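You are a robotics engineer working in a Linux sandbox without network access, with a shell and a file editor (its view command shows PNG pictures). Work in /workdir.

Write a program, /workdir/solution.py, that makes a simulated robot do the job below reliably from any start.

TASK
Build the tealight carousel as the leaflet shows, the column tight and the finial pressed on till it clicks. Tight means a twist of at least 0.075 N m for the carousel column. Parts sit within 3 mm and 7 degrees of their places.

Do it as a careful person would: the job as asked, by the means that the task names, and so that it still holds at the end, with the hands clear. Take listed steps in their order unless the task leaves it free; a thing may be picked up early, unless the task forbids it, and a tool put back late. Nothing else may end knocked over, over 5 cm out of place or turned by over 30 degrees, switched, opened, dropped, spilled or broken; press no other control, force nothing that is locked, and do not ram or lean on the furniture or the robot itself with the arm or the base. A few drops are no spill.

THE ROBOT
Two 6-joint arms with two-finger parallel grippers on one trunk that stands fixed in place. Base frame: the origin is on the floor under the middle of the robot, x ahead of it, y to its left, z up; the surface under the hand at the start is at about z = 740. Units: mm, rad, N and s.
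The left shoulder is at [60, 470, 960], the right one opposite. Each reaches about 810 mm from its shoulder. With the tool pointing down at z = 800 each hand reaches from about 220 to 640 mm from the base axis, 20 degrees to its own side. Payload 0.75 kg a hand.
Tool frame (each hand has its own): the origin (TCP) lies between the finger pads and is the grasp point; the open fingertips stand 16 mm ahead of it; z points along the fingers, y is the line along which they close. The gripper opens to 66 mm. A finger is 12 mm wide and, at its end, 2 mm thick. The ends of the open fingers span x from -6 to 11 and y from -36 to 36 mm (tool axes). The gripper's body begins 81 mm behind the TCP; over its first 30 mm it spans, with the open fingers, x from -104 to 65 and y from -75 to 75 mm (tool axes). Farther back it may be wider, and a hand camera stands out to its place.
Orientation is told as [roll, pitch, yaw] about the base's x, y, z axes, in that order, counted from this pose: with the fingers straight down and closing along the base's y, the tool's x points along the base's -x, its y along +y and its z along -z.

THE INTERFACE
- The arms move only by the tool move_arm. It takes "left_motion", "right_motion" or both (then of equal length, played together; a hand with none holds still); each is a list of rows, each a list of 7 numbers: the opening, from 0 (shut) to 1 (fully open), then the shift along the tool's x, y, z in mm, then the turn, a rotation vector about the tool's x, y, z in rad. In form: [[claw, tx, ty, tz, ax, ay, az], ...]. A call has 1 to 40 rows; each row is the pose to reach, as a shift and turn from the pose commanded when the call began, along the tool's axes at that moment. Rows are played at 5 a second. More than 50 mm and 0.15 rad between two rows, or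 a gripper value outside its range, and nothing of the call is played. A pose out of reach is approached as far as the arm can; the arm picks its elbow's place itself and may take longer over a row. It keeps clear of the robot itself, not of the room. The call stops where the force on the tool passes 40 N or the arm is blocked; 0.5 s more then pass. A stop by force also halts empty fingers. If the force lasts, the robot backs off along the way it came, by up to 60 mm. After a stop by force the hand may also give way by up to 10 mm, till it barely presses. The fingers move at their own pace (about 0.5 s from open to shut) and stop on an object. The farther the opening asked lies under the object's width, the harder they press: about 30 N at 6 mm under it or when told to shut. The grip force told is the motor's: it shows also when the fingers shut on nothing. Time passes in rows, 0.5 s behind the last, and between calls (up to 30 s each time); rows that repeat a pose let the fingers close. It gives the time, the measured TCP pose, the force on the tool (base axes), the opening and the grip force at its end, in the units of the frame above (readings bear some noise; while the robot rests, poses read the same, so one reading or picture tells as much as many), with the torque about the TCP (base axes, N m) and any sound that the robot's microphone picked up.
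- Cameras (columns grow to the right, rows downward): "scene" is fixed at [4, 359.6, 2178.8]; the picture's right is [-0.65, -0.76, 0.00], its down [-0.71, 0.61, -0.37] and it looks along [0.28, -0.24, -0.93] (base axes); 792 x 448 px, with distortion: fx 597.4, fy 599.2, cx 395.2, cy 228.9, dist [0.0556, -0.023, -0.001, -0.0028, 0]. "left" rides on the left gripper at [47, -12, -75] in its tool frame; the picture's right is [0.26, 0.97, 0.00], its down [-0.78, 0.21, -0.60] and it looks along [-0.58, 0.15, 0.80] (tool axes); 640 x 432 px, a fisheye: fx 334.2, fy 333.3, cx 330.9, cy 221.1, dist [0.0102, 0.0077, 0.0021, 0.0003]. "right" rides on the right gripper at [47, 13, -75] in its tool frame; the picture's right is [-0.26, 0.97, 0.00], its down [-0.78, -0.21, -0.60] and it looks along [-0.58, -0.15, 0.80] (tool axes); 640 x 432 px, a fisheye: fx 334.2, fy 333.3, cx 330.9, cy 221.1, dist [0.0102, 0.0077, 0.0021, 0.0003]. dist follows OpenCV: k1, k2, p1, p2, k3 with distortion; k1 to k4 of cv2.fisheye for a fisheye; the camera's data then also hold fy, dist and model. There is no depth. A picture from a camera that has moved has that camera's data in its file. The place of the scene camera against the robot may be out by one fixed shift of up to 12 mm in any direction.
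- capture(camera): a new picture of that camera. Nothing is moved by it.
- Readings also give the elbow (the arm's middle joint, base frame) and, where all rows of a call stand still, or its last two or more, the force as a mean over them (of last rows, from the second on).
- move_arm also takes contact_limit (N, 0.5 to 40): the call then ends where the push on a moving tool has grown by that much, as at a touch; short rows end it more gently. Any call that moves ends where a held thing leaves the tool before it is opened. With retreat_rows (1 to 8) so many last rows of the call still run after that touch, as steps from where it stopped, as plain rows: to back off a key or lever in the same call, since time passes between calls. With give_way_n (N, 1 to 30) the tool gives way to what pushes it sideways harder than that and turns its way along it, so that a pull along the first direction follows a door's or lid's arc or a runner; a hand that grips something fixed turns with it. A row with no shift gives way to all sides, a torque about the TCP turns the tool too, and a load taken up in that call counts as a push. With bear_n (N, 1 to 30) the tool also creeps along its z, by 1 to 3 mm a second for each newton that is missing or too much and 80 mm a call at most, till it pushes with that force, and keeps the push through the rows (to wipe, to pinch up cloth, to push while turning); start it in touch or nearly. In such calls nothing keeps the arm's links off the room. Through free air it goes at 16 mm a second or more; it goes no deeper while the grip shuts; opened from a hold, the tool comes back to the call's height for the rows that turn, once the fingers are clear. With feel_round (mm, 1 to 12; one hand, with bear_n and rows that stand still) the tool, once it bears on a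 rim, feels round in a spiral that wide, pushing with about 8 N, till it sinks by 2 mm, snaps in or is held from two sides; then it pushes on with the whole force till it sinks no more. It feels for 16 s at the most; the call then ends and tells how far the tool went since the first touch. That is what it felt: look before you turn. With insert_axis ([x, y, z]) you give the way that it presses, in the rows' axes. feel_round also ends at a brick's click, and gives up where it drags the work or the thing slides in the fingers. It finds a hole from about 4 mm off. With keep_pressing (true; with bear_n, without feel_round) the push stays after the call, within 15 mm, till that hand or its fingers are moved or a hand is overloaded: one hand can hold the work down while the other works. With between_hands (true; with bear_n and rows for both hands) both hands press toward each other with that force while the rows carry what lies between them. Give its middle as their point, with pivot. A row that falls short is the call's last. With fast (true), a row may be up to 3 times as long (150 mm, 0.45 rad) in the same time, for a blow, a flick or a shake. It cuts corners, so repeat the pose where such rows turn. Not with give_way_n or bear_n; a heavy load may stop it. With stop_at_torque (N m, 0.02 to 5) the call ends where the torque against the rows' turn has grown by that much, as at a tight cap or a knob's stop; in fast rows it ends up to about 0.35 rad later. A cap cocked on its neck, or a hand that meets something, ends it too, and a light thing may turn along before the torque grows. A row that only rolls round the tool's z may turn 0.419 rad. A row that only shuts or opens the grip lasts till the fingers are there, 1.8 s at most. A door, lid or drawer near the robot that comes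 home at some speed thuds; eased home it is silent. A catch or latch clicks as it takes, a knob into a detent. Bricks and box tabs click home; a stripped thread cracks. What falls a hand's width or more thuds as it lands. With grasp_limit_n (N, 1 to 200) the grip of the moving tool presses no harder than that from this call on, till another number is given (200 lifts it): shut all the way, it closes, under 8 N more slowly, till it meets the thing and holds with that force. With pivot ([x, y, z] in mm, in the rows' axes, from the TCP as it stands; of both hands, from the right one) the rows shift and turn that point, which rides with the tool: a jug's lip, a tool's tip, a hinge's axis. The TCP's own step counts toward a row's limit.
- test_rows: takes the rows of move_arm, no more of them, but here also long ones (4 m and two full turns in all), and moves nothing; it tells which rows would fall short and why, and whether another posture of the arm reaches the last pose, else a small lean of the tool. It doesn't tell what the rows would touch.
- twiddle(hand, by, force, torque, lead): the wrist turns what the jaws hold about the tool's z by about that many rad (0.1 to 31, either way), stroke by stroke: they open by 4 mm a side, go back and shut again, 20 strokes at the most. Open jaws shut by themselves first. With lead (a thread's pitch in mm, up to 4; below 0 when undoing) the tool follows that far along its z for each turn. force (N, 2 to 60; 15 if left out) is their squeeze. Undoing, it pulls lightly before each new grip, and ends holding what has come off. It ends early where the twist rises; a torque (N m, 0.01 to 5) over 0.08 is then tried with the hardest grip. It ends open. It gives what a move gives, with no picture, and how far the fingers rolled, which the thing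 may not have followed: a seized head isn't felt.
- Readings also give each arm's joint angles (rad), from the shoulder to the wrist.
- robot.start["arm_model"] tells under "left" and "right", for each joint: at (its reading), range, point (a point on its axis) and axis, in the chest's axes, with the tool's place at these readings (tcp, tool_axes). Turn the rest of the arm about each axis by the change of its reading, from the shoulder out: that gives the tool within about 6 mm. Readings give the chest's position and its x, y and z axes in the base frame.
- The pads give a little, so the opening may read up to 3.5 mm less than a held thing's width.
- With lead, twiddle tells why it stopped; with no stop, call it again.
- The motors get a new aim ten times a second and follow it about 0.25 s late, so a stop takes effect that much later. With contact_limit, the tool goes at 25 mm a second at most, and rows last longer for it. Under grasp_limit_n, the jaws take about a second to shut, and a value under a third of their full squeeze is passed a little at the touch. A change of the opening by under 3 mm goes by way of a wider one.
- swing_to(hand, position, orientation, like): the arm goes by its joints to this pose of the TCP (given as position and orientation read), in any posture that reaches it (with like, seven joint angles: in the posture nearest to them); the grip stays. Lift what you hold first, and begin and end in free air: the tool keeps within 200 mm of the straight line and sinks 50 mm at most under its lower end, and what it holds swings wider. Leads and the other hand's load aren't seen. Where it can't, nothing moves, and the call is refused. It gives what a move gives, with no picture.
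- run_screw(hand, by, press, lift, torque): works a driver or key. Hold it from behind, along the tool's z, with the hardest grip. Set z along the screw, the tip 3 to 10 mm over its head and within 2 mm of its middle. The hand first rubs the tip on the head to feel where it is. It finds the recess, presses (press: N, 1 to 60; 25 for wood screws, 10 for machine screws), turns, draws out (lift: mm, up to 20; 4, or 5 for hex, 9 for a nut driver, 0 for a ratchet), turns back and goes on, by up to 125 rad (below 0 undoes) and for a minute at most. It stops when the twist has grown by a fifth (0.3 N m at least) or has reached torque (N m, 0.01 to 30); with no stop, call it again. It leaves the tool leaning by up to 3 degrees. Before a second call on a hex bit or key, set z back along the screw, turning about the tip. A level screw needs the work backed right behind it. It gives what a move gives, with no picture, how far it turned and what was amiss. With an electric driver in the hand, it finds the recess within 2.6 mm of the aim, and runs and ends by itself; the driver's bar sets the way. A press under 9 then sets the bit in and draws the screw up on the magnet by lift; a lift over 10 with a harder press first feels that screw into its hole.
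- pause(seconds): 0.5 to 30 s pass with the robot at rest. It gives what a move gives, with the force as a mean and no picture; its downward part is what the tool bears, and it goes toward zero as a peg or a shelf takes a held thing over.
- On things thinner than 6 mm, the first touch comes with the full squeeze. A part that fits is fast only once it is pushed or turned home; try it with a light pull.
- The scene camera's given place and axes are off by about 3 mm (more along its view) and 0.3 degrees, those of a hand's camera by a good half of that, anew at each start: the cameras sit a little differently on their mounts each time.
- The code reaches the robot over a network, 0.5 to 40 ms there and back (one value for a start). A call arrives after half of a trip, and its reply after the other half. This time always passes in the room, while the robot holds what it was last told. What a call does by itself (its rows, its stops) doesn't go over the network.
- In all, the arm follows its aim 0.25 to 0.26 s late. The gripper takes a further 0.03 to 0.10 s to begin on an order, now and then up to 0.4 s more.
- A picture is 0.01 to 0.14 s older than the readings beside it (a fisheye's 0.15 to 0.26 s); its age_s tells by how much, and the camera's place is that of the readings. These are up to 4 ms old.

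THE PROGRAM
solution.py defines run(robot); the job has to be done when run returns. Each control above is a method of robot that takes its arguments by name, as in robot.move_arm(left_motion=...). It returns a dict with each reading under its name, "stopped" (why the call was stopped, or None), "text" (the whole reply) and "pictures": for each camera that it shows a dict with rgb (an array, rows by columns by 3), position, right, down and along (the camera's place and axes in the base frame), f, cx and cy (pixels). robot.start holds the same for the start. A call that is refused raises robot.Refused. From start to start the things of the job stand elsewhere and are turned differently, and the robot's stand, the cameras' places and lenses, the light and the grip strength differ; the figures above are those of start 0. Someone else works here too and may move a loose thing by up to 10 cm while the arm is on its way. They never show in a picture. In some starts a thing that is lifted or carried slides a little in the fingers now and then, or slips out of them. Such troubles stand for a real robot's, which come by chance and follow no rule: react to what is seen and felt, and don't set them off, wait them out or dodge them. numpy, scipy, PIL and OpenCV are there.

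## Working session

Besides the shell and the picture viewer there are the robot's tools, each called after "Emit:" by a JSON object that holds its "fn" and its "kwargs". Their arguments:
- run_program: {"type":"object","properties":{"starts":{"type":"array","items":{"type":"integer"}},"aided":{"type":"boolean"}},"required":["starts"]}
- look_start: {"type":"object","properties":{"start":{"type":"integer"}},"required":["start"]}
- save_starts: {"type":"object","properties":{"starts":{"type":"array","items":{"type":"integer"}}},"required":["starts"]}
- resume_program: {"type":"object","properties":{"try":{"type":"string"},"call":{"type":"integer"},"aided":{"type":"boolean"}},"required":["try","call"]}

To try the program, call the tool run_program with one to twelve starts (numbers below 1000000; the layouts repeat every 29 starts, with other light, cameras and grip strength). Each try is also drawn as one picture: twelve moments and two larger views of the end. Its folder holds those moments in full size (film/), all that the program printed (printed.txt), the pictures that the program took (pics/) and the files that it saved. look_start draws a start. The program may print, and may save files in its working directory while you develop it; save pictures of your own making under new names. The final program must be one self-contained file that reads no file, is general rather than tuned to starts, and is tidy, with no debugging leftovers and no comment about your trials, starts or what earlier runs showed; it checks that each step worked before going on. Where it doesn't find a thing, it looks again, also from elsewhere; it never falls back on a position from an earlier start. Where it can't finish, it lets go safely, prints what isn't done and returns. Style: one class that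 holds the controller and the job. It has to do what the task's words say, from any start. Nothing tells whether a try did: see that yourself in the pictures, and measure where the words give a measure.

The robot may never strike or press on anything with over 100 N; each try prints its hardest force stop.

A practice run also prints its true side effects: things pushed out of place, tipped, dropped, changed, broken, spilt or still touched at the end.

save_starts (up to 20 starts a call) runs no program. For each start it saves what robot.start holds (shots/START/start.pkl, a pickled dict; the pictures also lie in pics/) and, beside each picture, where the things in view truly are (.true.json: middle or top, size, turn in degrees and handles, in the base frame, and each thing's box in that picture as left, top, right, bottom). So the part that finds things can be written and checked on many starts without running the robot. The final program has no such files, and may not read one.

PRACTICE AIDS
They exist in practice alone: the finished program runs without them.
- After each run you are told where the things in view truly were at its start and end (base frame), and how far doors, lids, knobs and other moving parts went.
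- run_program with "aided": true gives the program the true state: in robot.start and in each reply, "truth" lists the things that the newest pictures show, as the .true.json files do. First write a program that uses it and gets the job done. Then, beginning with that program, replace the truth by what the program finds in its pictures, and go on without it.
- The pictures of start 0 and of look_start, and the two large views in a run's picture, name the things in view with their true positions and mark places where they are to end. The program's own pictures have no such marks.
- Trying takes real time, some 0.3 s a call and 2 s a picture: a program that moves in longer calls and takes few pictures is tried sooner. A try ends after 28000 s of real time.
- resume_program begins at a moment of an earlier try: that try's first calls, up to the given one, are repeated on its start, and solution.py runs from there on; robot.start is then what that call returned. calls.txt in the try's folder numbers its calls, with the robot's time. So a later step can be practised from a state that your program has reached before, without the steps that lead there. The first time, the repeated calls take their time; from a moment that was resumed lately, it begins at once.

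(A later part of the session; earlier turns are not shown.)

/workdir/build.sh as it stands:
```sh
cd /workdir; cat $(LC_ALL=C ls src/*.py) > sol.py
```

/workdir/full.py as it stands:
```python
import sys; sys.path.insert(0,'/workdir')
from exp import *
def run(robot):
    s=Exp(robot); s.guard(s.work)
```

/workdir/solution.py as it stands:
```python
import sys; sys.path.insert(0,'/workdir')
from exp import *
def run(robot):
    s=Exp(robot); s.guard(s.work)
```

```bash
cd /workdir && cat src/d_plan.py
```

```text
    # ------------------------------------------------------------ keeping clear
    def ground(self, points, margin=1.0):
        """The height of the table, the mat or the carousel's flat tops under points."""
        height = np.where((np.abs(points[..., :2] - self.mat) < MAT_HALF + margin).all(-1), MAT_Z, TABLE_Z)
        for thing in self.things:
            if thing.fitted and thing.kind in TOPS:
                radius, top = TOPS[thing.kind]
                over = np.square(points[..., :2] - thing.pose[:2, 3]).sum(-1) < (radius + margin) ** 2
                height = np.maximum(height, over * (thing.pose[2, 3] + top))
        return height

    def pose_of(self, thing):
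        return thing.pose if thing.hand is None else self.tool(thing.hand) @ self.arms[thing.hand].grip

    def obstacles(self, without=()):
        """Points on all that stands on the table."""
        return np.vstack([carry(thing.pose, SHAPES[thing.kind].hull) for thing in self.things
                          if thing.hand is None and not any(thing is skipped for skipped in without)]
                         + [STAND, carry(self.leaflet, LEAFLET.hull)])

    def arm_points(self, hand):
        """Points on a hand, its forearm and what it holds."""
        arm = self.arms[hand]
        joints = arm_chain(hand, arm.q)[1]
        parts = hand_parts(hand, self.tool(hand), arm.width)
        parts += [(SHAPES[arm.load.kind], self.pose_of(arm.load))] if arm.load else []
        forearm = np.linspace(joints[2], joints[4], 20)[:, None] + ARM_RADIUS * np.r_[np.eye(3), -np.eye(3)]
        return np.vstack([carry(pose, shape.hull) for shape, pose in parts] + [forearm.reshape(-1, 3)])

    def room(self, hand, tool, width, points):
        """How far a hand at this pose keeps from points and from the ground."""
        corners = FINGER + [0, width / 2, 0]
        fingers = carry(tool, np.concatenate([corners, corners * [1, -1, 1]]))
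        return min(hand_room(hand, tool, width, points), 2 * (fingers[:, 2] - self.ground(fingers)).min(),
                   (HAND_BODY[hand].corners @ tool[2, :3]).min() + tool[2, 3] - MAT_Z - 5)

    def way_to(self, hand, goal):
        """Joint readings that lead to goal over what is in the way, as low as is safe."""
        arm, points = self.arms[hand], np.vstack([self.obstacles(), self.arm_points(OTHER[hand])])
        tree = cKDTree(points)
        width = max(arm.width, arm.claw * FULL_OPENING * (arm.load is None))
        load = carry(arm.grip, SHAPES[arm.load.kind].hull[::6]) if arm.load else NOTHING

        def room_at(q):
            tool, joints = self.tool(hand, q), arm_chain(hand, q)[1]
            carried = carry(tool, load)
            return tool[:3, 3], min(
                self.room(hand, tool, width, points), carried[:, 2].min(initial=1e4) - MAT_Z,
                tree.query(carried, distance_upper_bound=40)[0].min(initial=40),
                tree.query(np.linspace(joints[2], joints[4], 12), distance_upper_bound=90)[0].min() - ARM_RADIUS)

        def exits(q):
            return ([(lift, [q - lift * SHOULDER_STEP]) for lift in (0, .06, .12, .2, .3, .45)]
                    + [(.5, [q + step, q + step - .3 * SHOULDER_STEP]) for step in SIDE_STEPS])

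        ends, best = [room_at(arm.q), room_at(goal)], (-np.inf, 0, None)
        for _, corners in sorted(((a + b + max(a, b), [arm.q, *out, *back[::-1], goal])
                                  for (a, out), (b, back) in product(exits(arm.q), exits(goal))), key=lambda way: way[0]):
            samples = np.vstack([np.linspace(a, b, int(np.abs((b - a) * [25, 25, 20, 10, 10, 6]).max()) + 2)[1:]
                                 for a, b in zip(corners, corners[1:])])
            spare = least = np.inf
            for q in samples[np.argsort(np.arange(len(samples)) % 4, kind='stable')]:
                place, room = room_at(q)
                least = min(least, room)
                spare = min(spare, room - min(22, *(free - 2 + .2 * np.linalg.norm(place - end) for end, free in ends)))
                if spare <= min(best[0], 0):
                    break
            if spare > 0:
                return corners[1:]
            best = max(best, (spare, least, corners[1:]), key=lambda option: option[0])
        if best[1] < min(0, *(free - 4 for _, free in ends)):
            raise Trouble('the way is blocked')
        return best[2]

    def go_to(self, hand, pose):
        """Goes to a true pose over what is in the way."""
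        goal = self.joints_for(hand, pose)
        if goal is None:
            raise Trouble('a place is out of reach')
        if not self.arms[hand].aim_known:
            self.swing(hand, self.arms[hand].q)
        if not self.follow(hand, self.way_to(hand, goal)):
            raise Trouble('the arm was stopped on its way')

    def park(self, hand):
        if np.linalg.norm(difference(PARKED[hand], self.tool(hand))[:3]) > 60:
            self.go_to(hand, PARKED[hand])

    def travel(self, hand, pose):
        """Takes a hand to a true pose, with the other one out of its way."""
        self.park(OTHER[hand])
        self.go_to(hand, pose)

    # ---------------------------------------------------------- choosing grasps
    def reach_costs(self, hand, tools, ways):
        """Joint angles for true tool poses, and how awkward they are there and ways further."""
        arm = self.arms[hand]
        zeros = arm.errors[:6]
        tools = shift(*-arm.errors[16:19]) @ tools
        q, costs = postures(hand, tools, zeros)
        for way in ways:
            moved = tools.copy()
            moved[:, :3, 3] += way
            further, cost = postures(hand, moved, zeros)
            costs = np.where(np.abs(further - q).max(1) < 1, np.maximum(costs, .5 * cost), np.inf)
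        return q, costs

    def picks(self, thing, hand, uses):
        """The ways in which a hand can reach a thing where it lies, for one of these uses."""
        found, spins = [], GRASPS[thing.kind][1]
        for use in uses:
            tools = thing.pose @ spins @ use.grasp.pose
            if use.cost < np.inf and tools[:, 2, 2].min() < -.45:
                costs = self.reach_costs(hand, tools, [-use.grasp.approach * tools[:, :3, 2], 30 * UP])[1]
                costs += use.cost + use.grasp.cost + 2 * (1 + tools[:, 2, 2])
                costs += 3 * sum(pick.hand == hand and pick.grasp is use.grasp for pick in self.setbacks)
                found += [Record(thing=thing, hand=hand, use=use, grasp=use.grasp, held_at=spins[i] @ use.grasp.pose,
                                 cost=costs[i]) for i in np.flatnonzero((costs < np.inf) & (tools[:, 2, 2] < -.45))]
        return found

    def opening_for(self, hand, tool, width, points):
        """The best opening with which to come at a grasp, and the cost of how tight that is."""
        options = []
        shut = self.room(hand, tool, width, points)
        for gap in (7, 4.5, 2.5) if shut > -1 else ():
            opening = min(width + 2 * gap, FULL_OPENING)
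            room = min(shut, *(self.room(hand, tool @ shift(z=-back), opening, points) + back / 20
                               for back in (0, 18, 40)))
            options.append((tightness(room) + tightness(gap) / 2, opening))
            if room > gap:
                break
        return min(options, default=(np.inf, FULL_OPENING))

    def best_setting(self, hand, grip, width, goals, over, points, later=0.0):
        """Of the poses goals, which cost so much later, the one in which a hand can best put what
        it holds by grip, coming down from over mm above; with its cost."""
        tools = goals @ inverse(grip)
        costs = self.reach_costs(hand, tools, [(over + 20) * UP, -25 * tools[:, :3, 2]])[1]
        costs += 2 * (1 + tools[:, 2, 2]) + later
        best = (np.inf, None)
        for i in np.argsort(costs)[:30]:
            if costs[i] + .3 >= best[0]:
                break
            room = self.room(hand, tools[i], width + 6, points)
            if costs[i] + tightness(room) < best[0]:
                room = min(room, self.room(hand, tools[i] @ shift(z=-20), width + 6, points),
                           self.room(hand, shift(z=over) @ tools[i], width, points))
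            if costs[i] + tightness(room) < best[0]:
                eye, sight = carry(tools[i], [MOUNT[hand][:3, 3], TIP])
                share = np.clip((points - eye) @ (sight - eye) / ((sight - eye) @ (sight - eye)), 0, .8)
                hidden = np.linalg.norm(eye + share[:, None] * (sight - eye) - points, axis=1).min(initial=99) < 7
                best = min(best, (costs[i] + tightness(room) + 2 * hidden, goals[i]), key=lambda option: option[0])
        return best

    def best_pick(self, things, uses, limit=70.0):
        """The cheapest grasp of any of the things. uses holds, for each hand and grasp that is
        of use, what is done with it and what that costs. None if all cost more than limit."""
        options = [pick for thing in things for hand in HANDS for pick in self.picks(thing, hand, uses[hand])]
        points, best = {id(thing): near(self.obstacles([thing]), thing.pose, 330) for thing in things}, None
        for pick in sorted(options, key=lambda option: option.cost):
            if pick.cost + 1 >= limit:
                break
            tight, pick.opening = self.opening_for(pick.hand, pick.thing.pose @ pick.held_at, pick.grasp.width,
                                                   points[id(pick.thing)])
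            pick.cost += tight
            if pick.cost < limit:
                best, limit = pick, pick.cost
        return best

    def free_seats(self, kind):
        """The poses that a further part of this kind may take in the carousel."""
        seat = SEATS[kind]
        places = [place for place in self.parts(seat.host)[0].pose @ seat.places
                  if all(np.linalg.norm(part.pose[:3, 3] - place[:3, 3]) > 9 for part in self.parts(kind, True))]
        return (np.array(places)[:, None] @ seat.spins).reshape(-1, 4, 4)

    def seat_costs(self, kind, hand):
        """How awkward it is at best for a hand to reach each of the free seats of a kind."""
        goals = self.free_seats(kind)
        costs = np.min([self.reach_costs(hand, goals @ grasp.pose, [40 * UP])[1] for grasp in GRASPS[kind][0] if grasp.fits], 0)
        spins = len(SEATS[kind].spins)
        return costs.reshape(-1, spins).min(1).repeat(spins).clip(0, 8)

    def best_seat(self, hand, kind, grip, width, points):
        """The free seat that a hand should fill, with its cost; it leaves the other hand those that suit it."""
        theirs = self.seat_costs(kind, OTHER[hand]) * any(
            SIDE[hand] * thing.pose[1, 3] < 0 for thing in self.parts(kind, False) if not thing.hand)
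        return self.best_setting(hand, grip, width, self.free_seats(kind), SEATS[kind].over, points, theirs.max() - theirs)

    def fittings(self, kind):
        """For each hand, the grasps by which it can fit a part of this kind."""
        goals = self.free_seats(kind)
        points = near(self.obstacles(), goals[0] @ shift(z=80), 330)
        return {hand: [Record(grasp=grasp, landings=None, cost=self.best_setting(
            hand, inverse(grasp.pose), grasp.width, goals, SEATS[kind].over, points)[0])
            for grasp in GRASPS[kind][0] if grasp.fits] for hand in HANDS}

    def pick_costs(self, poses, uses, points):
        """What it would cost to pick a part up from each of these poses, alike but for their turn."""
        options = [(np.full(len(poses), np.inf), None, None)]
        for hand, use in ((hand, use) for hand in HANDS for use in uses[hand] if use.cost < 40):
            tools = poses @ use.grasp.pose
            if tools[0, 2, 2] < -.45:
                cost = self.reach_costs(hand, tools, [-use.grasp.approach * tools[:, :3, 2]])[1]
                options.append((cost + use.cost + use.grasp.cost + 2 * (1 + tools[0, 2, 2])
                                + self.opening_for(hand, tools[0], use.grasp.width, NOTHING)[0], hand, use.grasp))
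        costs = np.array([option[0] for option in options])
        for i, best in enumerate(costs.argmin(0)):
            if best:
                _, hand, grasp = options[best]
                costs[:, i] += tightness(hand_room(hand, poses[i] @ grasp.pose, grasp.width + 14, points))
        return costs.min(0)

    def landings(self, thing, goal=None):
        """For each way in which a part may rest: poses on roomy spots of the mat in which it may
        be laid down so, and what they cost later. goal is where the base has yet to be slid."""
        bases = [base.pose[:2, 3] for base in self.parts('base')] or [self.mat]
        way = np.linspace(bases[0], bases[0] if goal is None else goal, 8)
        taken = cKDTree(np.unique(self.obstacles([thing])[:, :2] // 3, axis=0) * 3 + 1.5)
        spots = self.mat + np.mgrid[-150:151:15, -360:361:15].reshape(2, -1).T
        cells, found = (spots - self.mat) // 45 @ [100, 1], []
        for rank, rests in enumerate(RESTS[thing.kind][:3]):
            corners = carry(rests[0], SHAPES[thing.kind].skin)[:, :2]
            outline = np.array([corners[(corners @ side[:2]).argmax()] for side in ring(1, 0, 12)] + [(0, 0)])
            points = spots[:, None, None] + outline @ YAWS[:, :2, :2].transpose(0, 2, 1)
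            gap = np.linalg.norm(points - way[-1], axis=-1).min(-1)
            room = np.min([taken.query(points)[0].min(-1), cKDTree(way).query(points)[0].min(-1) - 92,
                           gap - KEEP_OFF.get(thing.kind, 0),
                           2 * (MAT_HALF - np.abs(points - self.mat)).min((-1, -2))], axis=0)
            costs = np.where(room > 8, 16 * np.exp(-room / 9), np.inf)
            costs += np.clip(CROWDED[thing.kind] - gap, 0, None) / 15 + 10 * rank
            order = np.argsort(np.minimum(costs, 40).mean(1))
            best = [i for i in order[np.unique(cells[order], return_index=True)[1]] if costs[i].min() < np.inf]
            if best:
                found.append(Record(rests=rests, later=costs[best].ravel(),
                                    poses=np.vstack([shift(*spots[i], MAT_Z) @ YAWS for i in best])))
        if not found:
            raise Trouble(f'there is no room for the {thing.kind}')
        return found

    def best_release(self, hand, kind, grip, width, landing, points):
        """The best pose in which a hand can let go of what it holds by grip for a landing, with its cost."""
        options = []
        for rest in landing.rests:
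            tool = landing.poses[0] @ rest @ inverse(grip)
            for fall in FALLS if tool[2, 2] < -.05 else ():
                if self.room(hand, shift(z=fall) @ tool, width + 14, NOTHING) > 4:
                    drop = (fall + carry(rest, SHAPES[kind].middle)[2]) / 8 if kind == 'vane' else 2 * fall
                    options.append((drop + 3 * (1 + tool[2, 2]), shift(z=fall) @ rest))
                    break
        if not options:
            return np.inf, None
        cost, release = min(options, key=lambda option: option[0])
        more, goal = self.best_setting(hand, grip, width, landing.poses @ release, 10, points, landing.later)
        return cost + more, goal

    def relays(self, thing, uses, goal=None):
        """The grasps by which a hand can lay a part down so that it can be picked up for one of
        these uses, at once or after it has been laid down once more."""
        kind, landings, points = thing.kind, self.landings(thing, goal), self.obstacles([thing])
        laid = {hand: [] for hand in HANDS}
        for landing in landings:
            later = self.pick_costs(landing.poses @ landing.rests[0], {hand: uses[hand] + laid[hand] for hand in HANDS}, points)
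            if kind != 'vane' and is_level(landing.rests[0]):
                later = later.reshape(-1, len(YAWS)).min(1).repeat(len(YAWS))
            landing.later = later + landing.later - landing.later.min()
            for hand, grasp in product(HANDS, GRASPS[kind][0]) if landing.later.min() < np.inf else ():
                cost = self.best_release(hand, kind, inverse(grasp.held), grasp.width, landing, points)[0]
                laid[hand].append(Record(grasp=grasp, landings=landings, cost=RELAY_COST + cost))
        return laid

    def plan_pick(self, kind, limit):
        """The best pick of a loose part of this kind: to fit it if that costs under limit, or else
        to lay it down better; None if there is none. A part that the growing carousel would cover goes first."""
        uses, middle = self.fittings(kind), self.parts('base')[0].pose[:2, 3]

        def gap(thing):
            return np.linalg.norm(carry(thing.pose, SHAPES[kind].hull)[:, :2] - middle, axis=1).min()

        loose = sorted(self.parts(kind, False), key=gap)
        for things in ([thing for thing in loose[:1] if gap(thing) < CROWDED[kind]], loose):
            pick = self.best_pick(things, uses, limit)
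            for thing in things if not pick else ():
                laid = self.relays(thing, uses)
                pick = self.best_pick([thing], {hand: uses[hand] + laid[hand] for hand in HANDS},
                                      pick.cost if pick else limit + 54) or pick
                if pick and pick.cost < 30:
                    break
            if pick:
                return pick
        return None

    def clearing_pick(self, thing, goal):
        """The best pick to lay a thing down clear of the way that the base takes to goal."""
        uses = [Record(grasp=grasp, cost=0.0) for grasp in GRASPS[thing.kind][0] if grasp.fits]
        return self.best_pick([thing], self.relays(thing, dict.fromkeys(HANDS, uses), goal))

    def base_goal(self, base):
        """Where the base should stand for both hands to reach over it and one of them straight
        down on the column; with the things that are in its way there."""
        spots = np.array([(self.mat[0] + x, y) for x in range(-102, 1, 6) for y in range(-90, 91, 6)]
                         + [base.pose[:2, 3]])
        over = np.array([frame(DOWN, [x, y, MAT_Z + BASE_TOP + 105]) for x, y in spots])
        reach = {hand: np.min([self.reach_costs(hand, over @ spin, [-35 * UP])[1] for spin in turns(6)], 0)
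                 for hand in HANDS}
        costs = (np.minimum(*reach.values()) + np.square((np.hypot(spots[:, 0] - 60, 470 + np.abs(spots[:, 1])) - 555).clip(0) / 16)
                 + (self.mat[0] - 84 - spots[:, 0]).clip(0) / 20
                 + np.linalg.norm(spots - base.pose[:2, 3], axis=1).clip(0, 10) / 10)
        ways = spots - base.pose[:2, 3]
        blocks = []
        for thing in self.things:
            if thing is not base and not thing.fitted:
                points = carry(thing.pose, SHAPES[thing.kind].hull[::8])[:, :2] - base.pose[:2, 3]
                along = np.clip(ways @ points.T / ((ways * ways).sum(1)[:, None] + 1e-9), 0, 1)
                room = np.linalg.norm(points - along[..., None] * ways[:, None], axis=2).min(1) - 90
                hit = room < min(7, np.linalg.norm(points, axis=1).min() - 91)
                hit |= np.linalg.norm(points - ways[:, None], axis=2).min(1) < KEEP_OFF.get(thing.kind, 0)
                costs += np.where(hit, {'vane': 8, **{kind: np.inf for kind, _, _ in RACKS}}.get(thing.kind, 3), 0)
                blocks.append((thing, hit))
        best = costs.argmin()
        if costs[best] == np.inf:
            raise Trouble('there is no room for the base')
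        return spots[best], [thing for thing, hit in blocks if hit[best]]
```

```bash
cd /workdir && cat src/e_hand.py
```

```text
    # ----------------------------------------------------------------- handling
    def lose(self, thing, why):
        """Looks for a thing that is not where it was believed to be, and ends the step."""
        if thing.kind == 'base' and thing.fitted:
            self.find_carousel()
        else:
            self.search(self.forget(thing))
        raise Trouble(why)

    def close_in(self, pick):
        """Brings the open fingers round a thing, after a look at whether it is still there."""
        hand, thing, arm = pick.hand, pick.thing, self.arms[pick.hand]
        arm.claw = pick.opening / FULL_OPENING
        planned = thing.pose @ pick.held_at
        self.travel(hand, planned @ shift(z=-pick.grasp.approach))
        if thing.fitted:
            self.see_carousel(self.look(hand))
        elif not self.confirm(thing, self.look(hand)):
            self.lose(thing, f'the {thing.kind} is no longer there')
        pose = thing.pose @ pick.held_at
        if np.linalg.norm(difference(pose, planned) * [1, 1, 1, 40, 40, 40]) > 8:
            raise Trouble(f'the {thing.kind} has moved')
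        for back in (pick.grasp.approach - 24, 0):
            self.move(hand, pose @ shift(z=-back - 5), 12) if back else None
            self.settle(hand, pose @ shift(z=-back), TIP, pose[:3, 2], 4 if back else 7)
        if np.linalg.norm(carry(pose, TIP) - carry(self.tool(hand), TIP)) > 3.5:
            self.back_off(hand, pick.grasp.approach)
            raise Trouble(f'the fingers do not get round the {thing.kind}')

    def grab(self, pick):
        """Takes hold of a thing."""
        if pick is None:
            raise Trouble('a thing cannot be grasped')
        hand, thing, arm = pick.hand, pick.thing, self.arms[pick.hand]
        self.close_in(pick)
        self.set_claw(hand, 0)
        if not self.holds(hand, pick.grasp):
            self.set_claw(hand, pick.opening)
            self.back_off(hand, pick.grasp.approach)
            self.lose(thing, f'the fingers missed the {thing.kind}')
        seen = inverse(self.tool(hand)) @ thing.pose @ pick.held_at
        pinched = carry(seen, TIP - 4 * UP) * [1, 0, 1]
        arm.grip = about(TIP - 4 * UP, rot_y(turn_of(seen[:3, :3])[1])[None], pinched)[0] @ inverse(pick.held_at)
        arm.grip = arm.grip @ pick.grasp.pose @ inverse(pick.grasp.held)
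        arm.load, arm.grasp, arm.seen_at, thing.hand = thing, pick.grasp, np.inf, hand

    def holds(self, hand, grasp):
        """Whether the shut fingers stand as far apart as a grasp needs."""
        return grasp.least < self.arms[hand].width < grasp.width + 2.5

    def lift(self, hand):
        """Lifts what a hand has taken and looks how it lies in the fingers."""
        load, height = self.pose_of(self.arms[hand].load), 28.0
        for column in self.parts('column', True):
            if np.linalg.norm((load - column.pose)[:2, 3]) < 45:
                height = max(height, (column.pose - load)[2, 3] + PIN_TOP + 20)
        self.rise(hand, height)
        self.check_load(hand)

    def check_load(self, hand):
        """A picture that shows a hand's load in its fingers."""
        arm = self.arms[hand]
        if self.holds(hand, arm.grasp):
            view = self.look(hand)
            if self.confirm_load(hand, view):
                return view
            raise Trouble(f'the {arm.load.kind} has shifted in the fingers')
        raise Trouble(f'the {arm.load.kind} has slipped')

    def back_off(self, hand, distance):
        """Draws a hand back along its fingers as far as it reaches, and upward from there."""
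        for share in (1, .6, .3, 0):
            path = self.line(hand, self.tool(hand) @ shift(z=-distance * share))
            if path:
                self.follow(hand, path, 10)
                break
        if share < 1:
            self.rise(hand, distance * (1 - share))

    def release(self, hand):
        """Opens the fingers as far as there is room and draws them away."""
        arm = self.arms[hand]
        thing = arm.load
        self.relax(hand)
        thing.pose = self.pose_of(thing)
        opening = self.opening_for(hand, self.tool(hand), arm.grasp.width,
                                   near(self.obstacles(), thing.pose, 250))[1]
        arm.load = thing.hand = None
        self.set_claw(hand, min(opening, arm.grasp.width + 14))
        self.back_off(hand, arm.grasp.approach)

    def lay_down(self, hand, landings):
        """Lays a hand's load down for the best of the landings, or else as it is held, and looks how it lies."""
        arm = self.arms[hand]
        thing, points = arm.load, self.obstacles()
        as_held = Record(rests=[resting(thing.kind, self.pose_of(thing)[:3, :3])], poses=landings[0].poses,
                         later=min(np.min(landing.later) for landing in landings) + 45)
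        _, goal = min((self.best_release(hand, thing.kind, arm.grip, arm.width, landing, points)
                       for landing in landings + [as_held]), key=lambda option: option[0])
        if goal is None:
            raise Trouble(f'there is no place for the {thing.kind}')
        pose = goal @ inverse(arm.grip)
        self.travel(hand, shift(z=25) @ pose)
        self.move(hand, shift(z=-1) @ pose, 5)
        self.release(hand)
        self.search(self.forget(thing))

    def seat_of(self, thing):
        """The free seat in whose opening a part stands so deep that it may be fast, or None."""
        if thing.kind not in SEATS or not self.parts(SEATS[thing.kind].host, True):
            return None
        goals = self.free_seats(thing.kind)
        offs = np.array([difference(self.pose_of(thing), goal) for goal in goals])
        gaps = np.linalg.norm(offs * [1, 1, 0, 12, 12, 12], axis=1)
        inside = gaps.min() < 5 and -6 < offs[gaps.argmin(), 2] < SEATS[thing.kind].entry - 5
        return goals[gaps.argmin()] if inside else None

    def press_down(self, hand, goal, more_force):
        """Lowers a hand's load into the opening of its seat, towards the pose goal, till the arm
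        leans on it. On the opening's rim it feels around. Gives what the load then lacks to be in."""
        arm = self.arms[hand]
        seat, offsets, self.clicked = SEATS[arm.load.kind], list(SPIRAL), False
        pose, point = goal @ inverse(arm.grip), carry(arm.grip, seat.point)
        self.nudged_rotors = set(ROTORS)
        for _ in range(40):
            left, sideways = self.miss(hand, pose, point, -UP)
            inside, bearing = left < seat.entry - 3, self.leaning(hand) > seat.force + more_force
            if left < -3 or self.clicked and inside or bearing and (inside or not offsets or left > seat.entry + 4):
                break
            aim = shift(*-sideways) @ pose if inside else shift(*offsets.pop(0)) @ pose if bearing else pose
            step = 0 if bearing else np.clip(left, 2.5, 8) if inside and self.leaning(hand) < 1 else 2.5
            if not self.creep(hand, aim, point, -UP, step, free=left > seat.entry + 2):
                break
        return self.miss(hand, pose, point, -UP)[0]

    def fit(self, hand):
        """Puts a hand's load in its place in the carousel and keeps holding it there. Gives that place."""
        arm = self.arms[hand]
        kind, seat = arm.load.kind, SEATS[arm.load.kind]
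        host, place = self.parts(seat.host)[0], None

        def tool(height):
            return shift(z=height) @ host.pose @ place @ inverse(arm.grip)

        def come_to(height):
            self.move(hand, tool(height + 3), 6)
            self.settle(hand, tool(height), carry(arm.grip, seat.point), -UP)

        def miss():
            return self.miss(hand, tool(0), carry(arm.grip, seat.point), -UP)

        def look_again():
            """Looks at load and host; the other hand looks at a host that may have turned out of sight."""
            view = self.check_load(hand)
            self.see_carousel(view)
            if host.kind in ROTORS:
                self.see_rotor(host, view)
            if host.kind in self.nudged_rotors:
                self.check_seat(host, [])
                self.nudged_rotors.discard(host.kind)

        for attempt in range(8):
            if place is None or np.linalg.norm(miss()[1]) > 12:
                cost, goal = self.best_seat(hand, kind, arm.grip, arm.width, self.obstacles())
                if cost > 45:
                    raise Trouble(f'the {kind} cannot be fitted as it is held')
                place = inverse(host.pose) @ goal
                self.travel(hand, tool(seat.over + 18))
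            else:
                if miss()[0] > seat.over + 8 > seat.entry + 8:
                    come_to(seat.over + 4)
                come_to(seat.entry + 4.5)
            look_again()
            if miss()[0] < seat.entry + 10 and np.linalg.norm(miss()[1]) < 3:
                left = self.press_down(hand, host.pose @ place, attempt / 2)
                if self.clicked if kind == 'finial' else left < seat.slack:
                    return host.pose @ place
                self.relax(hand)
                if left < seat.entry - 3 and kind != 'finial':
                    self.check_load(hand)
                    if self.seat_of(arm.load) is not None:
                        return host.pose @ place
                self.rise(hand, max(seat.entry + 10 - miss()[0], 6), 6)
        raise Trouble(f'the {kind} does not go in')
```

```bash
cd /workdir && cat src/f_job.py
```

```text
    # ------------------------------------------------------------------ the job
    def work(self):
        """Does the job, or else tells what is left undone; the hands end empty and out of the way."""
        try:
            self.build()
            print('The carousel is built.')
        except (Trouble, self.robot.Refused) as trouble:
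            print(f'Given up, as {trouble}. Not done: {", ".join(self.undone()) or "the last check"}.')
        finally:
            self.let_go()

    def let_go(self):
        """Lays down what the hands hold and takes them out of the way, as far as that works."""
        for step, *arguments in [(self.recover,)] + [(step, hand) for hand in HANDS for step in (self.open_hand, self.park)]:
            try:
                step(*arguments)
            except (Trouble, self.robot.Refused) as trouble:
                print(f'While letting go: {trouble}.')

    def open_hand(self, hand):
        if self.arms[hand].load:
            self.release(hand)

    def build(self):
        """Does step after step, each anew after a trouble, as long as the work gets on."""
        for hand in HANDS:
            self.swing(hand, arm_joints(hand, PARKED[hand]))
        self.search()
        self.go_on()

    def go_on(self):
        attempt = 0
        for _ in range(MOST_STEPS):
            before = self.undone()
            try:
                self.recover()
                if self.advance(attempt):
                    return
            except (Trouble, self.robot.Refused) as trouble:
                self.note(trouble)
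            attempt = 0 if len(self.undone()) < len(before) else attempt + 1
            if attempt == MOST_ATTEMPTS:
                break
        raise Trouble('no try worked')

    def undone(self):
        """What is left to do, in the leaflet's order."""
        steps = []
        for kind, count in KIT.items():
            steps += [kind] * (count - len(self.parts(kind, True))) + ['tightening'] * (kind == 'column' and not self.tight)
        return steps

    def advance(self, attempt):
        """Does the next step. Tells whether the job is done."""
        step = next(iter(self.undone()), None)
        if step is None:
            self.inspect()
        elif step == 'base':
            self.place_base()
        elif step == 'tightening':
            self.tighten()
        else:
            self.add(step, attempt)
        return step is None

    def note(self, trouble):
        print(f'Trying again: {trouble}.')

    def recover(self):
        """Empties the hands after a trouble, and finds what has been lost."""
        for hand, arm in self.arms.items():
            if not arm.load:
                continue
            if not self.holds(hand, arm.grasp):
                self.search(self.forget(arm.load))
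            elif self.seat_of(arm.load) is None:
                self.lay_down(hand, self.landings(arm.load))
            else:
                self.release(hand)

    def place_base(self):
        """Slides the base by its stud to where the hands can work on it."""
        if not self.parts('base'):
            return self.search()
        base = self.parts('base')[0]
        goal, in_the_way = self.base_goal(base)
        way = goal - base.pose[:2, 3]
        for thing in in_the_way:
            pick = self.clearing_pick(thing, goal)
            self.grab(pick)
            self.lift(pick.hand)
            self.lay_down(pick.hand, pick.use.landings)
        if np.linalg.norm(way) < 9:
            base.fitted = True
            return
        moved, points = shift(*way) @ base.pose @ turns(24), self.obstacles([base])
        pick = self.best_pick([base], {hand: [Record(grasp=grasp, cost=self.best_setting(
            hand, inverse(grasp.pose), grasp.width, moved, 0, points)[0]) for grasp in GRASPS['base'][0] if grasp.fits]
            for hand in HANDS})
        self.grab(pick)
        self.move(pick.hand, shift(*(way + 4 * unit(way))) @ self.tool(pick.hand), 6)
        self.release(pick.hand)
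        base.pose = frame(rot_z(yaw_of(base.pose)), [*base.pose[:2, 3], MAT_Z])
        if not self.confirm(base, self.look(pick.hand), LEVEL * 2, (20, 14, 8, 5, 3, 2)):
            self.lose(base, 'the base has not come along')
        base.fitted = np.linalg.norm(goal - base.pose[:2, 3]) < 12

    def add(self, kind, attempt):
        """Fits one more part of a kind, or else lays one down so that it can be fitted."""
        if kind in self.missing() and not self.parts(kind, False):
            self.search()
        pick = self.plan_pick(kind, 16 + 8 * attempt)
        if not pick:
            for thing in self.parts(kind, False):
                self.search(self.forget(thing))
            raise Trouble(f'no {kind} can be grasped')
        hand, thing = pick.hand, pick.thing
        self.setbacks.append(pick)
        self.grab(pick)
        seat = self.seat_of(thing)
        if seat is None:
            self.lift(hand)
            if pick.use.landings:
                return self.lay_down(hand, pick.use.landings)
            seat = self.fit(hand)
        else:
            self.press_down(hand, seat, 3)
        self.release(hand)
        thing.pose, thing.fitted = seat, True
        view = self.look(hand)
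        self.see_rotors(view)
        self.check_seat(thing, [view], MOST_TILT + .02 * attempt)
        self.setbacks.clear()

    def see_rotors(self, view):
        self.see_carousel(view)
        for kind in ROTORS:
            for rotor in self.parts(kind, True):
                self.see_rotor(rotor, view)

    def check_seat(self, thing, views, tilt=2 * MOST_TILT):
        """Makes sure that a fitted part sits in its place; if not, it counts as loose again."""
        for more in (True, True, False):
            seen = judge(thing.kind, thing.pose, views, self.screens(thing), SEATED)
            off = difference(seen.pose, thing.pose)
            if seen.trust > TRUST and off[2] < SEATS[thing.kind].slack and np.linalg.norm(off[3:5]) < tilt:
                if thing.kind == 'column':
                    thing.pose = thing.pose @ frame(rot_z(off[5]))
                return
            for view in self.view_of(carry(thing.pose, SHAPES[thing.kind].middle), 190, views) if more else ():
                self.see_rotors(view)
                views = views[-1:] + [view]
        thing.fitted = False
        if seen.trust <= TRUST:
            self.lose(thing, f'the {thing.kind} is not in its place')
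        self.put_at(thing, seen.pose)
        raise Trouble(f'the {thing.kind} is not fully in')

    def inspect(self):
        """Looks at the carousel from three sides, and closer at each part that seems amiss."""
        middle, views = self.parts('base')[0].pose[:3, 3] + 70 * UP, []
        for _ in range(3):
            for view in self.view_of(middle, 270, views):
                self.see_rotors(view)
                views.append(view)
        for thing in [thing for thing in self.things if thing.fitted and thing.kind in SEATS]:
            seen = judge(thing.kind, thing.pose, views, self.screens(thing), SEATED)
            if seen.count > 60 and seen.trust < .3 or seen.trust > SURE and (seen.pose - thing.pose)[2, 3] > 3:
                self.check_seat(thing, views)

    def tighten(self):
        """Screws the column on from straight above, pressing so that the base cannot turn along."""
        column, base = self.parts('column')[0], self.parts('base')[0]
        grasps, options = turns(8) @ SPANNER.pose, []
        for hand in HANDS:
            q, costs = self.reach_costs(hand, column.pose @ grasps, [APPROACH * UP])
            options += zip(costs + 20 * (q[:, 5] + STROKE / 2) ** 2, [hand] * 8, grasps)
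        cost, hand, held_at = min(options, key=lambda option: option[0])
        if cost == np.inf:
            raise Trouble('the column is out of reach')
        self.close_in(Record(hand=hand, thing=column, grasp=SPANNER, held_at=held_at, opening=44.0))
        self.relax(hand)
        twist = self.screw(hand)
        self.relax(hand)
        self.set_claw(hand, 44)
        self.back_off(hand, APPROACH)
        self.see_carousel(self.look(hand), turned=True)
        self.tight = twist >= TWIST

    def screw(self, hand):
        """Turns the column stroke by stroke till it is tight. Gives the last twist in N m, less
        what the wrist takes to turn it while it runs free."""
        arm, torques = self.arms[hand], []
        start = arm.aim
        for stroke in range(8):
            self.set_claw(hand, 0)
            if not self.holds(hand, SPANNER):
                break
            pressed = start + (.018 + .005 * max(stroke - 4, 0)) * SHOULDER_STEP
            for turn in np.linspace(0, STROKE, 17)[1:]:
                if not self.play(hand, [pressed + turn * ROLL]):
                    return 0.0
                torques.append(self.reply[hand + '_wrist_torque'][2])
                twist = torques[-1] - min(np.median(torques + [.1] * 4), .14)
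                if twist >= TWIST:
                    return twist
            self.play(hand, [start + STROKE * ROLL])
            self.set_claw(hand, 44)
            self.play(hand, [start])
        return 0.0

    def see_carousel(self, view, turned=False):
        """Corrects the pose of the carousel by a view; it may have been turned far."""
        base = self.parts('base')[0]
        if turned:
            self.put_at(base, self.spun('base', base.pose, [view], self.screens(base, *self.parts('tealight', True))))
        shown = len(visible_edges(view, SHAPES['base'], base.pose, self.screens(base)))
        covered = self.parts('deck', True)
        if shown > 25 and not self.confirm(base, view, UNTURNED if covered else LEVEL) and (shown > 60 or not covered):
            self.lose(base, 'the carousel has been moved')

    def find_carousel(self):
        """Finds the base again, with all that is fitted to it."""
        base, views = self.parts('base')[0], []
        built, self.nudged_rotors = [thing for thing in self.things if thing.fitted], set(ROTORS)
        for _ in range(4):
            views += self.view_of(base.pose[:3, 3], 330, views)
            places = np.array([shift(x, y) @ base.pose for x in range(-120, 121, 6) for y in range(-120, 121, 6)])
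            merits = sum(colour_scores(views, SHAPES[thing.kind], places @ inverse(base.pose) @ thing.pose, 60)[0]
                         for thing in built if thing.kind in TOPS)
            before = base.pose
            self.put_at(base, fit_edges(views, SHAPES['base'], places[np.argmax(merits)], LEVEL, (12, 8, 5))[0])
            screens = self.screens(base, *self.parts('tealight', True))
            seen = judge('base', self.spun('base', base.pose, views, screens), views, self.screens(base), LEVEL)
            if len(views) > 1 and seen.trust > SURE:
                turned = wrap(yaw_of(seen.pose) - yaw_of(before), np.pi / 2)
                return self.put_at(base, frame(rot_z(yaw_of(before) + turned), [*seen.pose[:2, 3], MAT_Z]))
            self.put_at(base, before)
        raise Trouble('the carousel is not found')


def run(robot):
    CarouselBuilder(robot).work()
```

```bash
cd /workdir && sh build.sh && cp full.py solution.py && diff sol.py good_037.py
```

```text
(no output)
```

Emit:
{"fn": "run_program", "kwargs": {"starts": [68,70,71,72,73,74]}}

```text
start 68: the program ran to its end; ended at 1163 s after 751 calls; force stops 0; side effects: none; picture: runs/038_start68/film.png
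truly, at the start (base frame, mm): beeswax tealight middle [301.0, 229.0, 756.0], turned 164.0 degrees; beeswax tealight middle [426.0, 83.0, 756.0], turned -145.0 degrees; beeswax tealight middle [274.0, -229.0, 755.0], turned -81.0 degrees; beeswax tealight middle [306.0, -391.0, 756.0], turned -65.0 degrees; carousel base middle [484.0, -50.0, 764.0], turned -90.0 degrees; green deck middle [554.0, 195.0, 761.0], turned -90.0 degrees; wooden tulip middle [474.0, -480.0, 759.0], turned -144.0 degrees; wooden tulip middle [393.0, -413.0, 767.0], turned -44.0 degrees; wooden tulip middle [533.0, -327.0, 767.0], turned 145.0 degrees; vane hub middle [480.0, -415.0, 758.0], turned -143.0 degrees; card vane middle [456.0, 238.0, 762.0], turned -41.0 degrees; card vane middle [354.0, 363.0, 751.0], turned 126.0 degrees; card vane middle [405.0, 145.0, 769.0], turned 0.0 degrees; card vane middle [325.0, 38.0, 762.0], turned -56.0 degrees; card vane middle [454.0, -226.0, 762.0], turned 33.0 degrees; card vane middle [614.0, -451.0, 749.0], turned 177.0 degrees
truly, at the end (base frame, mm): beeswax tealight middle [319.0, 28.0, 778.0], turned 111.0 degrees; beeswax tealight middle [408.0, 15.0, 778.0], turned -123.0 degrees; beeswax tealight middle [306.0, -60.0, 778.0], turned -145.0 degrees; beeswax tealight middle [395.0, -73.0, 778.0], turned -105.0 degrees; carousel base middle [357.0, -22.0, 764.0], turned -99.0 degrees; green deck middle [357.0, -22.0, 827.0], turned -124.0 degrees; wooden tulip middle [345.0, 2.0, 837.0], turned 62.0 degrees; wooden tulip middle [341.0, -45.0, 837.0], turned 152.0 degrees; vane hub middle [356.0, -22.0, 870.0], turned -146.0 degrees; card vane middle [406.0, 11.0, 881.0], turned 34.0 degrees; card vane middle [410.0, -48.0, 881.0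], turned -25.0 degrees; card vane middle [302.0, 4.0, 881.0], turned 154.0 degrees; card vane middle [352.0, 37.0, 881.0], turned 94.0 degrees; card vane middle [361.0, -82.0, 881.0], turned -86.0 degrees; card vane middle [307.0, -56.0, 881.0], turned -146.0 degrees; carousel column middle [357.0, -22.0, 830.0], turned -134.0 degrees
The carousel is built.
end 751 1163s cpu 132 {'base': 1, 'tealight': 4, 'column': 1, 'deck': 1, 'tulip': 3, 'hub': 1, 'vane': 6, 'finial': 1}

start 70: the program ran to its end; ended at 1639 s after 1067 calls; force stops 0; side effects: none; picture: runs/038_start70/film.png
truly, at the start (base frame, mm): beeswax tealight middle [270.0, 267.0, 754.0], turned -66.0 degrees; beeswax tealight middle [324.0, 35.0, 756.0], turned 160.0 degrees; beeswax tealight middle [282.0, -73.0, 756.0], turned 78.0 degrees; beeswax tealight middle [309.0, -300.0, 756.0], turned -133.0 degrees; carousel base middle [498.0, -31.0, 764.0], turned -91.0 degrees; green deck middle [652.0, 312.0, 758.0], turned 144.0 degrees; wooden tulip middle [311.0, -234.0, 767.0], turned -171.0 degrees; wooden tulip middle [379.0, -374.0, 767.0], turned -80.0 degrees; wooden tulip middle [559.0, -146.0, 767.0], turned -97.0 degrees; vane hub middle [489.0, -455.0, 750.0], turned 18.0 degrees; card vane middle [280.0, 132.0, 758.0], turned 103.0 degrees; card vane middle [409.0, 418.0, 747.0], turned 15.0 degrees; card vane middle [441.0, 172.0, 755.0], turned -17.0 degrees; card vane middle [405.0, -195.0, 769.0], turned 0.0 degrees; card vane middle [501.0, -249.0, 762.0], turned 115.0 degrees; card vane middle [405.0, -315.0, 769.0], turned 0.0 degrees
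truly, at the end (base frame, mm): beeswax tealight middle [438.0, 16.0, 778.0], turned 18.0 degrees; beeswax tealight middle [340.0, -65.0, 778.0], turned 180.0 degrees; beeswax tealight middle [430.0, -73.0, 778.0], turned -152.0 degrees; beeswax tealight middle [348.0, 25.0, 778.0], turned 122.0 degrees; carousel base middle [389.0, -24.0, 764.0], turned -95.0 degrees; green deck middle [389.0, -24.0, 827.0], turned 35.0 degrees; wooden tulip middle [391.0, -51.0, 837.0], turned 135.0 degrees; wooden tulip middle [411.0, -9.0, 837.0], turned -95.0 degrees; vane hub middle [388.0, -24.0, 870.0], turned 176.0 degrees; card vane middle [362.0, 30.0, 881.0], turned 116.0 degrees; card vane middle [421.0, 26.0, 881.0], turned 56.0 degrees; card vane middle [329.0, -20.0, 881.0], turned 176.0 degrees; card vane middle [415.0, -78.0, 881.0], turned -64.0 degrees; card vane middle [448.0, -28.0, 881.0], turned -4.0 degrees; card vane middle [355.0, -74.0, 881.0], turned -124.0 degrees; carousel column middle [389.0, -24.0, 830.0], turned -119.0 degrees
The carousel is built.
end 1067 1639s cpu 182 {'base': 1, 'tealight': 4, 'column': 1, 'deck': 1, 'tulip': 3, 'hub': 1, 'vane': 6, 'finial': 1}

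start 71: the program ran to its end; ended at 1175 s after 785 calls; force stops 0; side effects: none; picture: runs/038_start71/film.png
truly, at the start (base frame, mm): beeswax tealight middle [571.0, 305.0, 756.0], turned 143.0 degrees; beeswax tealight middle [462.0, 125.0, 756.0], turned 170.0 degrees; beeswax tealight middle [426.0, -134.0, 756.0], turned -160.0 degrees; beeswax tealight middle [323.0, 2.0, 756.0], turned 133.0 degrees; carousel base middle [484.0, 0.0, 764.0], turned -90.0 degrees; green deck middle [451.0, 447.0, 753.0], turned 175.0 degrees; wooden tulip middle [344.0, -212.0, 767.0], turned -28.0 degrees; wooden tulip middle [326.0, -329.0, 767.0], turned -108.0 degrees; wooden tulip middle [445.0, -188.0, 767.0], turned -161.0 degrees; vane hub middle [508.0, -163.0, 758.0], turned 168.0 degrees; card vane middle [298.0, 359.0, 753.0], turned 125.0 degrees; card vane middle [452.0, 217.0, 755.0], turned 48.0 degrees; card vane middle [283.0, 226.0, 753.0], turned 111.0 degrees; card vane middle [512.0, -276.0, 762.0], turned -98.0 degrees; card vane middle [509.0, -399.0, 751.0], turned -32.0 degrees; card vane middle [637.0, -333.0, 751.0], turned -151.0 degrees
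truly, at the end (base frame, mm): beeswax tealight middle [406.0, -37.0, 778.0], turned 112.0 degrees; beeswax tealight middle [333.0, 66.0, 778.0], turned 128.0 degrees; beeswax tealight middle [318.0, -22.0, 778.0], turned 169.0 degrees; beeswax tealight middle [421.0, 52.0, 778.0], turned 27.0 degrees; carousel base middle [369.0, 15.0, 764.0], turned -99.0 degrees; green deck middle [369.0, 15.0, 827.0], turned 79.0 degrees; wooden tulip middle [375.0, 42.0, 837.0], turned -125.0 degrees; wooden tulip middle [390.0, -3.0, 837.0], turned 94.0 degrees; wooden tulip middle [344.0, 6.0, 837.0], turned 141.0 degrees; vane hub middle [369.0, 15.0, 870.0], turned 173.0 degrees; card vane middle [428.0, 7.0, 881.0], turned -7.0 degrees; card vane middle [310.0, 23.0, 881.0], turned 173.0 degrees; card vane middle [346.0, 70.0, 881.0], turned 113.0 degrees; card vane middle [405.0, 63.0, 881.0], turned 53.0 degrees; card vane middle [392.0, -40.0, 881.0], turned -67.0 degrees; card vane middle [333.0, -33.0, 881.0], turned -127.0 degrees
The carousel is built.
end 785 1175s cpu 135 {'base': 1, 'tealight': 4, 'column': 1, 'deck': 1, 'tulip': 3, 'hub': 1, 'vane': 6, 'finial': 1}

start 72: the program ran to its end; ended at 1583 s after 1003 calls; force stops 0; side effects: none; picture: runs/038_start72/film.png
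truly, at the start (base frame, mm): beeswax tealight middle [616.0, -112.0, 756.0], turned -180.0 degrees; beeswax tealight middle [308.0, 254.0, 756.0], turned -157.0 degrees; beeswax tealight middle [324.0, -135.0, 756.0], turned -70.0 degrees; beeswax tealight middle [307.0, -52.0, 756.0], turned -15.0 degrees; carousel base middle [484.0, -100.0, 764.0], turned -90.0 degrees; green deck middle [453.0, 55.0, 761.0], turned 4.0 degrees; wooden tulip middle [657.0, -386.0, 759.0], turned 149.0 degrees; wooden tulip middle [643.0, -470.0, 759.0], turned 5.0 degrees; wooden tulip middle [287.0, -372.0, 767.0], turned 113.0 degrees; vane hub middle [523.0, -255.0, 758.0], turned -2.0 degrees; card vane middle [405.0, 215.0, 769.0], turned 0.0 degrees; card vane middle [286.0, 72.0, 752.0], turned 55.0 degrees; card vane middle [429.0, 299.0, 751.0], turned -137.0 degrees; card vane middle [436.0, -267.0, 762.0], turned -16.0 degrees; card vane middle [322.0, -479.0, 761.0], turned 145.0 degrees; card vane middle [489.0, -523.0, 751.0], turned 70.0 degrees
truly, at the end (base frame, mm): beeswax tealight middle [444.0, 4.0, 778.0], turned 148.0 degrees; beeswax tealight middle [362.0, 40.0, 778.0], turned -120.0 degrees; beeswax tealight middle [409.0, -78.0, 778.0], turned 146.0 degrees; beeswax tealight middle [326.0, -43.0, 778.0], turned -57.0 degrees; carousel base middle [385.0, -19.0, 764.0], turned -113.0 degrees; green deck middle [385.0, -20.0, 827.0], turned -74.0 degrees; wooden tulip middle [404.0, 0.0, 837.0], turned 176.0 degrees; wooden tulip middle [359.0, -13.0, 837.0], turned 35.0 degrees; wooden tulip middle [393.0, -45.0, 837.0], turned -59.0 degrees; vane hub middle [384.0, -20.0, 870.0], turned 66.0 degrees; card vane middle [349.0, 29.0, 881.0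], turned 126.0 degrees; card vane middle [409.0, 35.0, 881.0], turned 66.0 degrees; card vane middle [325.0, -26.0, 881.0], turned -174.0 degrees; card vane middle [419.0, -68.0, 881.0], turned -54.0 degrees; card vane middle [444.0, -14.0, 881.0], turned 6.0 degrees; card vane middle [360.0, -74.0, 881.0], turned -114.0 degrees
The carousel is built.
end 1003 1583s cpu 200 {'base': 1, 'tealight': 4, 'column': 1, 'deck': 1, 'tulip': 3, 'hub': 1, 'vane': 6, 'finial': 1}

start 73: the program ran to its end; ended at 1296 s after 825 calls; force stops 0; side effects: none; picture: runs/038_start73/film.png
truly, at the start (base frame, mm): beeswax tealight middle [538.0, 152.0, 756.0], turned 111.0 degrees; beeswax tealight middle [552.0, -122.0, 756.0], turned -87.0 degrees; beeswax tealight middle [437.0, 132.0, 756.0], turned 136.0 degrees; beeswax tealight middle [547.0, -252.0, 756.0], turned 2.0 degrees; carousel base middle [534.0, 0.0, 764.0], turned -90.0 degrees; green deck middle [352.0, 301.0, 761.0], turned -99.0 degrees; wooden tulip middle [557.0, -335.0, 767.0], turned -32.0 degrees; wooden tulip middle [454.0, -353.0, 767.0], turned -156.0 degrees; wooden tulip middle [470.0, -204.0, 767.0], turned 156.0 degrees; vane hub middle [633.0, -156.0, 758.0], turned -116.0 degrees; card vane middle [716.0, 337.0, 751.0], turned -8.0 degrees; card vane middle [544.0, 414.0, 754.0], turned -12.0 degrees; card vane middle [479.0, 237.0, 755.0], turned -13.0 degrees; card vane middle [708.0, -295.0, 751.0], turned -24.0 degrees; card vane middle [393.0, -229.0, 764.0], turned -76.0 degrees; card vane middle [351.0, -84.0, 753.0], turned 124.0 degrees
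truly, at the end (base frame, mm): beeswax tealight middle [457.0, 48.0, 778.0], turned 93.0 degrees; beeswax tealight middle [447.0, -41.0, 778.0], turned -79.0 degrees; beeswax tealight middle [367.0, 57.0, 778.0], turned 112.0 degrees; beeswax tealight middle [357.0, -31.0, 778.0], turned -51.0 degrees; carousel base middle [407.0, 8.0, 764.0], turned -96.0 degrees; green deck middle [406.0, 8.0, 827.0], turned 120.0 degrees; wooden tulip middle [433.0, 8.0, 837.0], turned -94.0 degrees; wooden tulip middle [393.0, 31.0, 837.0], turned 30.0 degrees; wooden tulip middle [392.0, -16.0, 837.0], turned -122.0 degrees; vane hub middle [407.0, 8.0, 870.0], turned -132.0 degrees; card vane middle [465.0, -4.0, 881.0], turned -12.0 degrees; card vane middle [447.0, 53.0, 881.0], turned 48.0 degrees; card vane middle [388.0, 65.0, 881.0], turned 108.0 degrees; card vane middle [426.0, -49.0, 881.0], turned -72.0 degrees; card vane middle [367.0, -37.0, 881.0], turned -132.0 degrees; card vane middle [348.0, 20.0, 881.0], turned 168.0 degrees
The carousel is built.
end 825 1296s cpu 151 {'base': 1, 'tealight': 4, 'column': 1, 'deck': 1, 'tulip': 3, 'hub': 1, 'vane': 6, 'finial': 1}

start 74: the program ran to its end; ended at 1431 s after 912 calls; force stops 1, the hardest at 40 N; side effects: none; picture: runs/038_start74/film.png
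truly, at the start (base frame, mm): beeswax tealight middle [308.0, 300.0, 756.0], turned -169.0 degrees; beeswax tealight middle [348.0, 66.0, 756.0], turned 56.0 degrees; beeswax tealight middle [324.0, -35.0, 756.0], turned -70.0 degrees; beeswax tealight middle [514.0, -249.0, 756.0], turned -98.0 degrees; carousel base middle [484.0, 0.0, 764.0], turned -90.0 degrees; green deck middle [613.0, 356.0, 761.0], turned 139.0 degrees; wooden tulip middle [593.0, -386.0, 767.0], turned -40.0 degrees; wooden tulip middle [477.0, -306.0, 767.0], turned -95.0 degrees; wooden tulip middle [500.0, -357.0, 767.0], turned 93.0 degrees; vane hub middle [624.0, -320.0, 758.0], turned -169.0 degrees; card vane middle [430.0, 227.0, 762.0], turned 80.0 degrees; card vane middle [271.0, 182.0, 754.0], turned 68.0 degrees; card vane middle [334.0, 405.0, 751.0], turned 116.0 degrees; card vane middle [440.0, -157.0, 762.0], turned -44.0 degrees; card vane middle [385.0, -365.0, 753.0], turned -120.0 degrees; card vane middle [286.0, -277.0, 752.0], turned -80.0 degrees
truly, at the end (base frame, mm): beeswax tealight middle [399.0, -60.0, 778.0], turned 54.0 degrees; beeswax tealight middle [326.0, 45.0, 778.0], turned 42.0 degrees; beeswax tealight middle [415.0, 29.0, 778.0], turned 118.0 degrees; beeswax tealight middle [310.0, -43.0, 778.0], turned -98.0 degrees; carousel base middle [362.0, -7.0, 764.0], turned -100.0 degrees; green deck middle [363.0, -8.0, 827.0], turned 96.0 degrees; wooden tulip middle [360.0, 19.0, 837.0], turned 44.0 degrees; wooden tulip middle [387.0, -19.0, 837.0], turned 92.0 degrees; wooden tulip middle [341.0, -23.0, 837.0], turned 158.0 degrees; vane hub middle [362.0, -7.0, 870.0], turned -117.0 degrees; card vane middle [389.0, 46.0, 881.0],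 turned 63.0 degrees; card vane middle [329.0, 43.0, 881.0], turned 123.0 degrees; card vane middle [395.0, -57.0, 881.0], turned -57.0 degrees; card vane middle [302.0, -11.0, 881.0], turned -177.0 degrees; card vane middle [335.0, -61.0, 881.0], turned -117.0 degrees; card vane middle [422.0, -4.0, 881.0], turned 3.0 degrees
The carousel is built.
end 912 1431s cpu 176 {'base': 1, 'tealight': 4, 'column': 1, 'deck': 1, 'tulip': 3, 'hub': 1, 'vane': 6, 'finial': 1}
```

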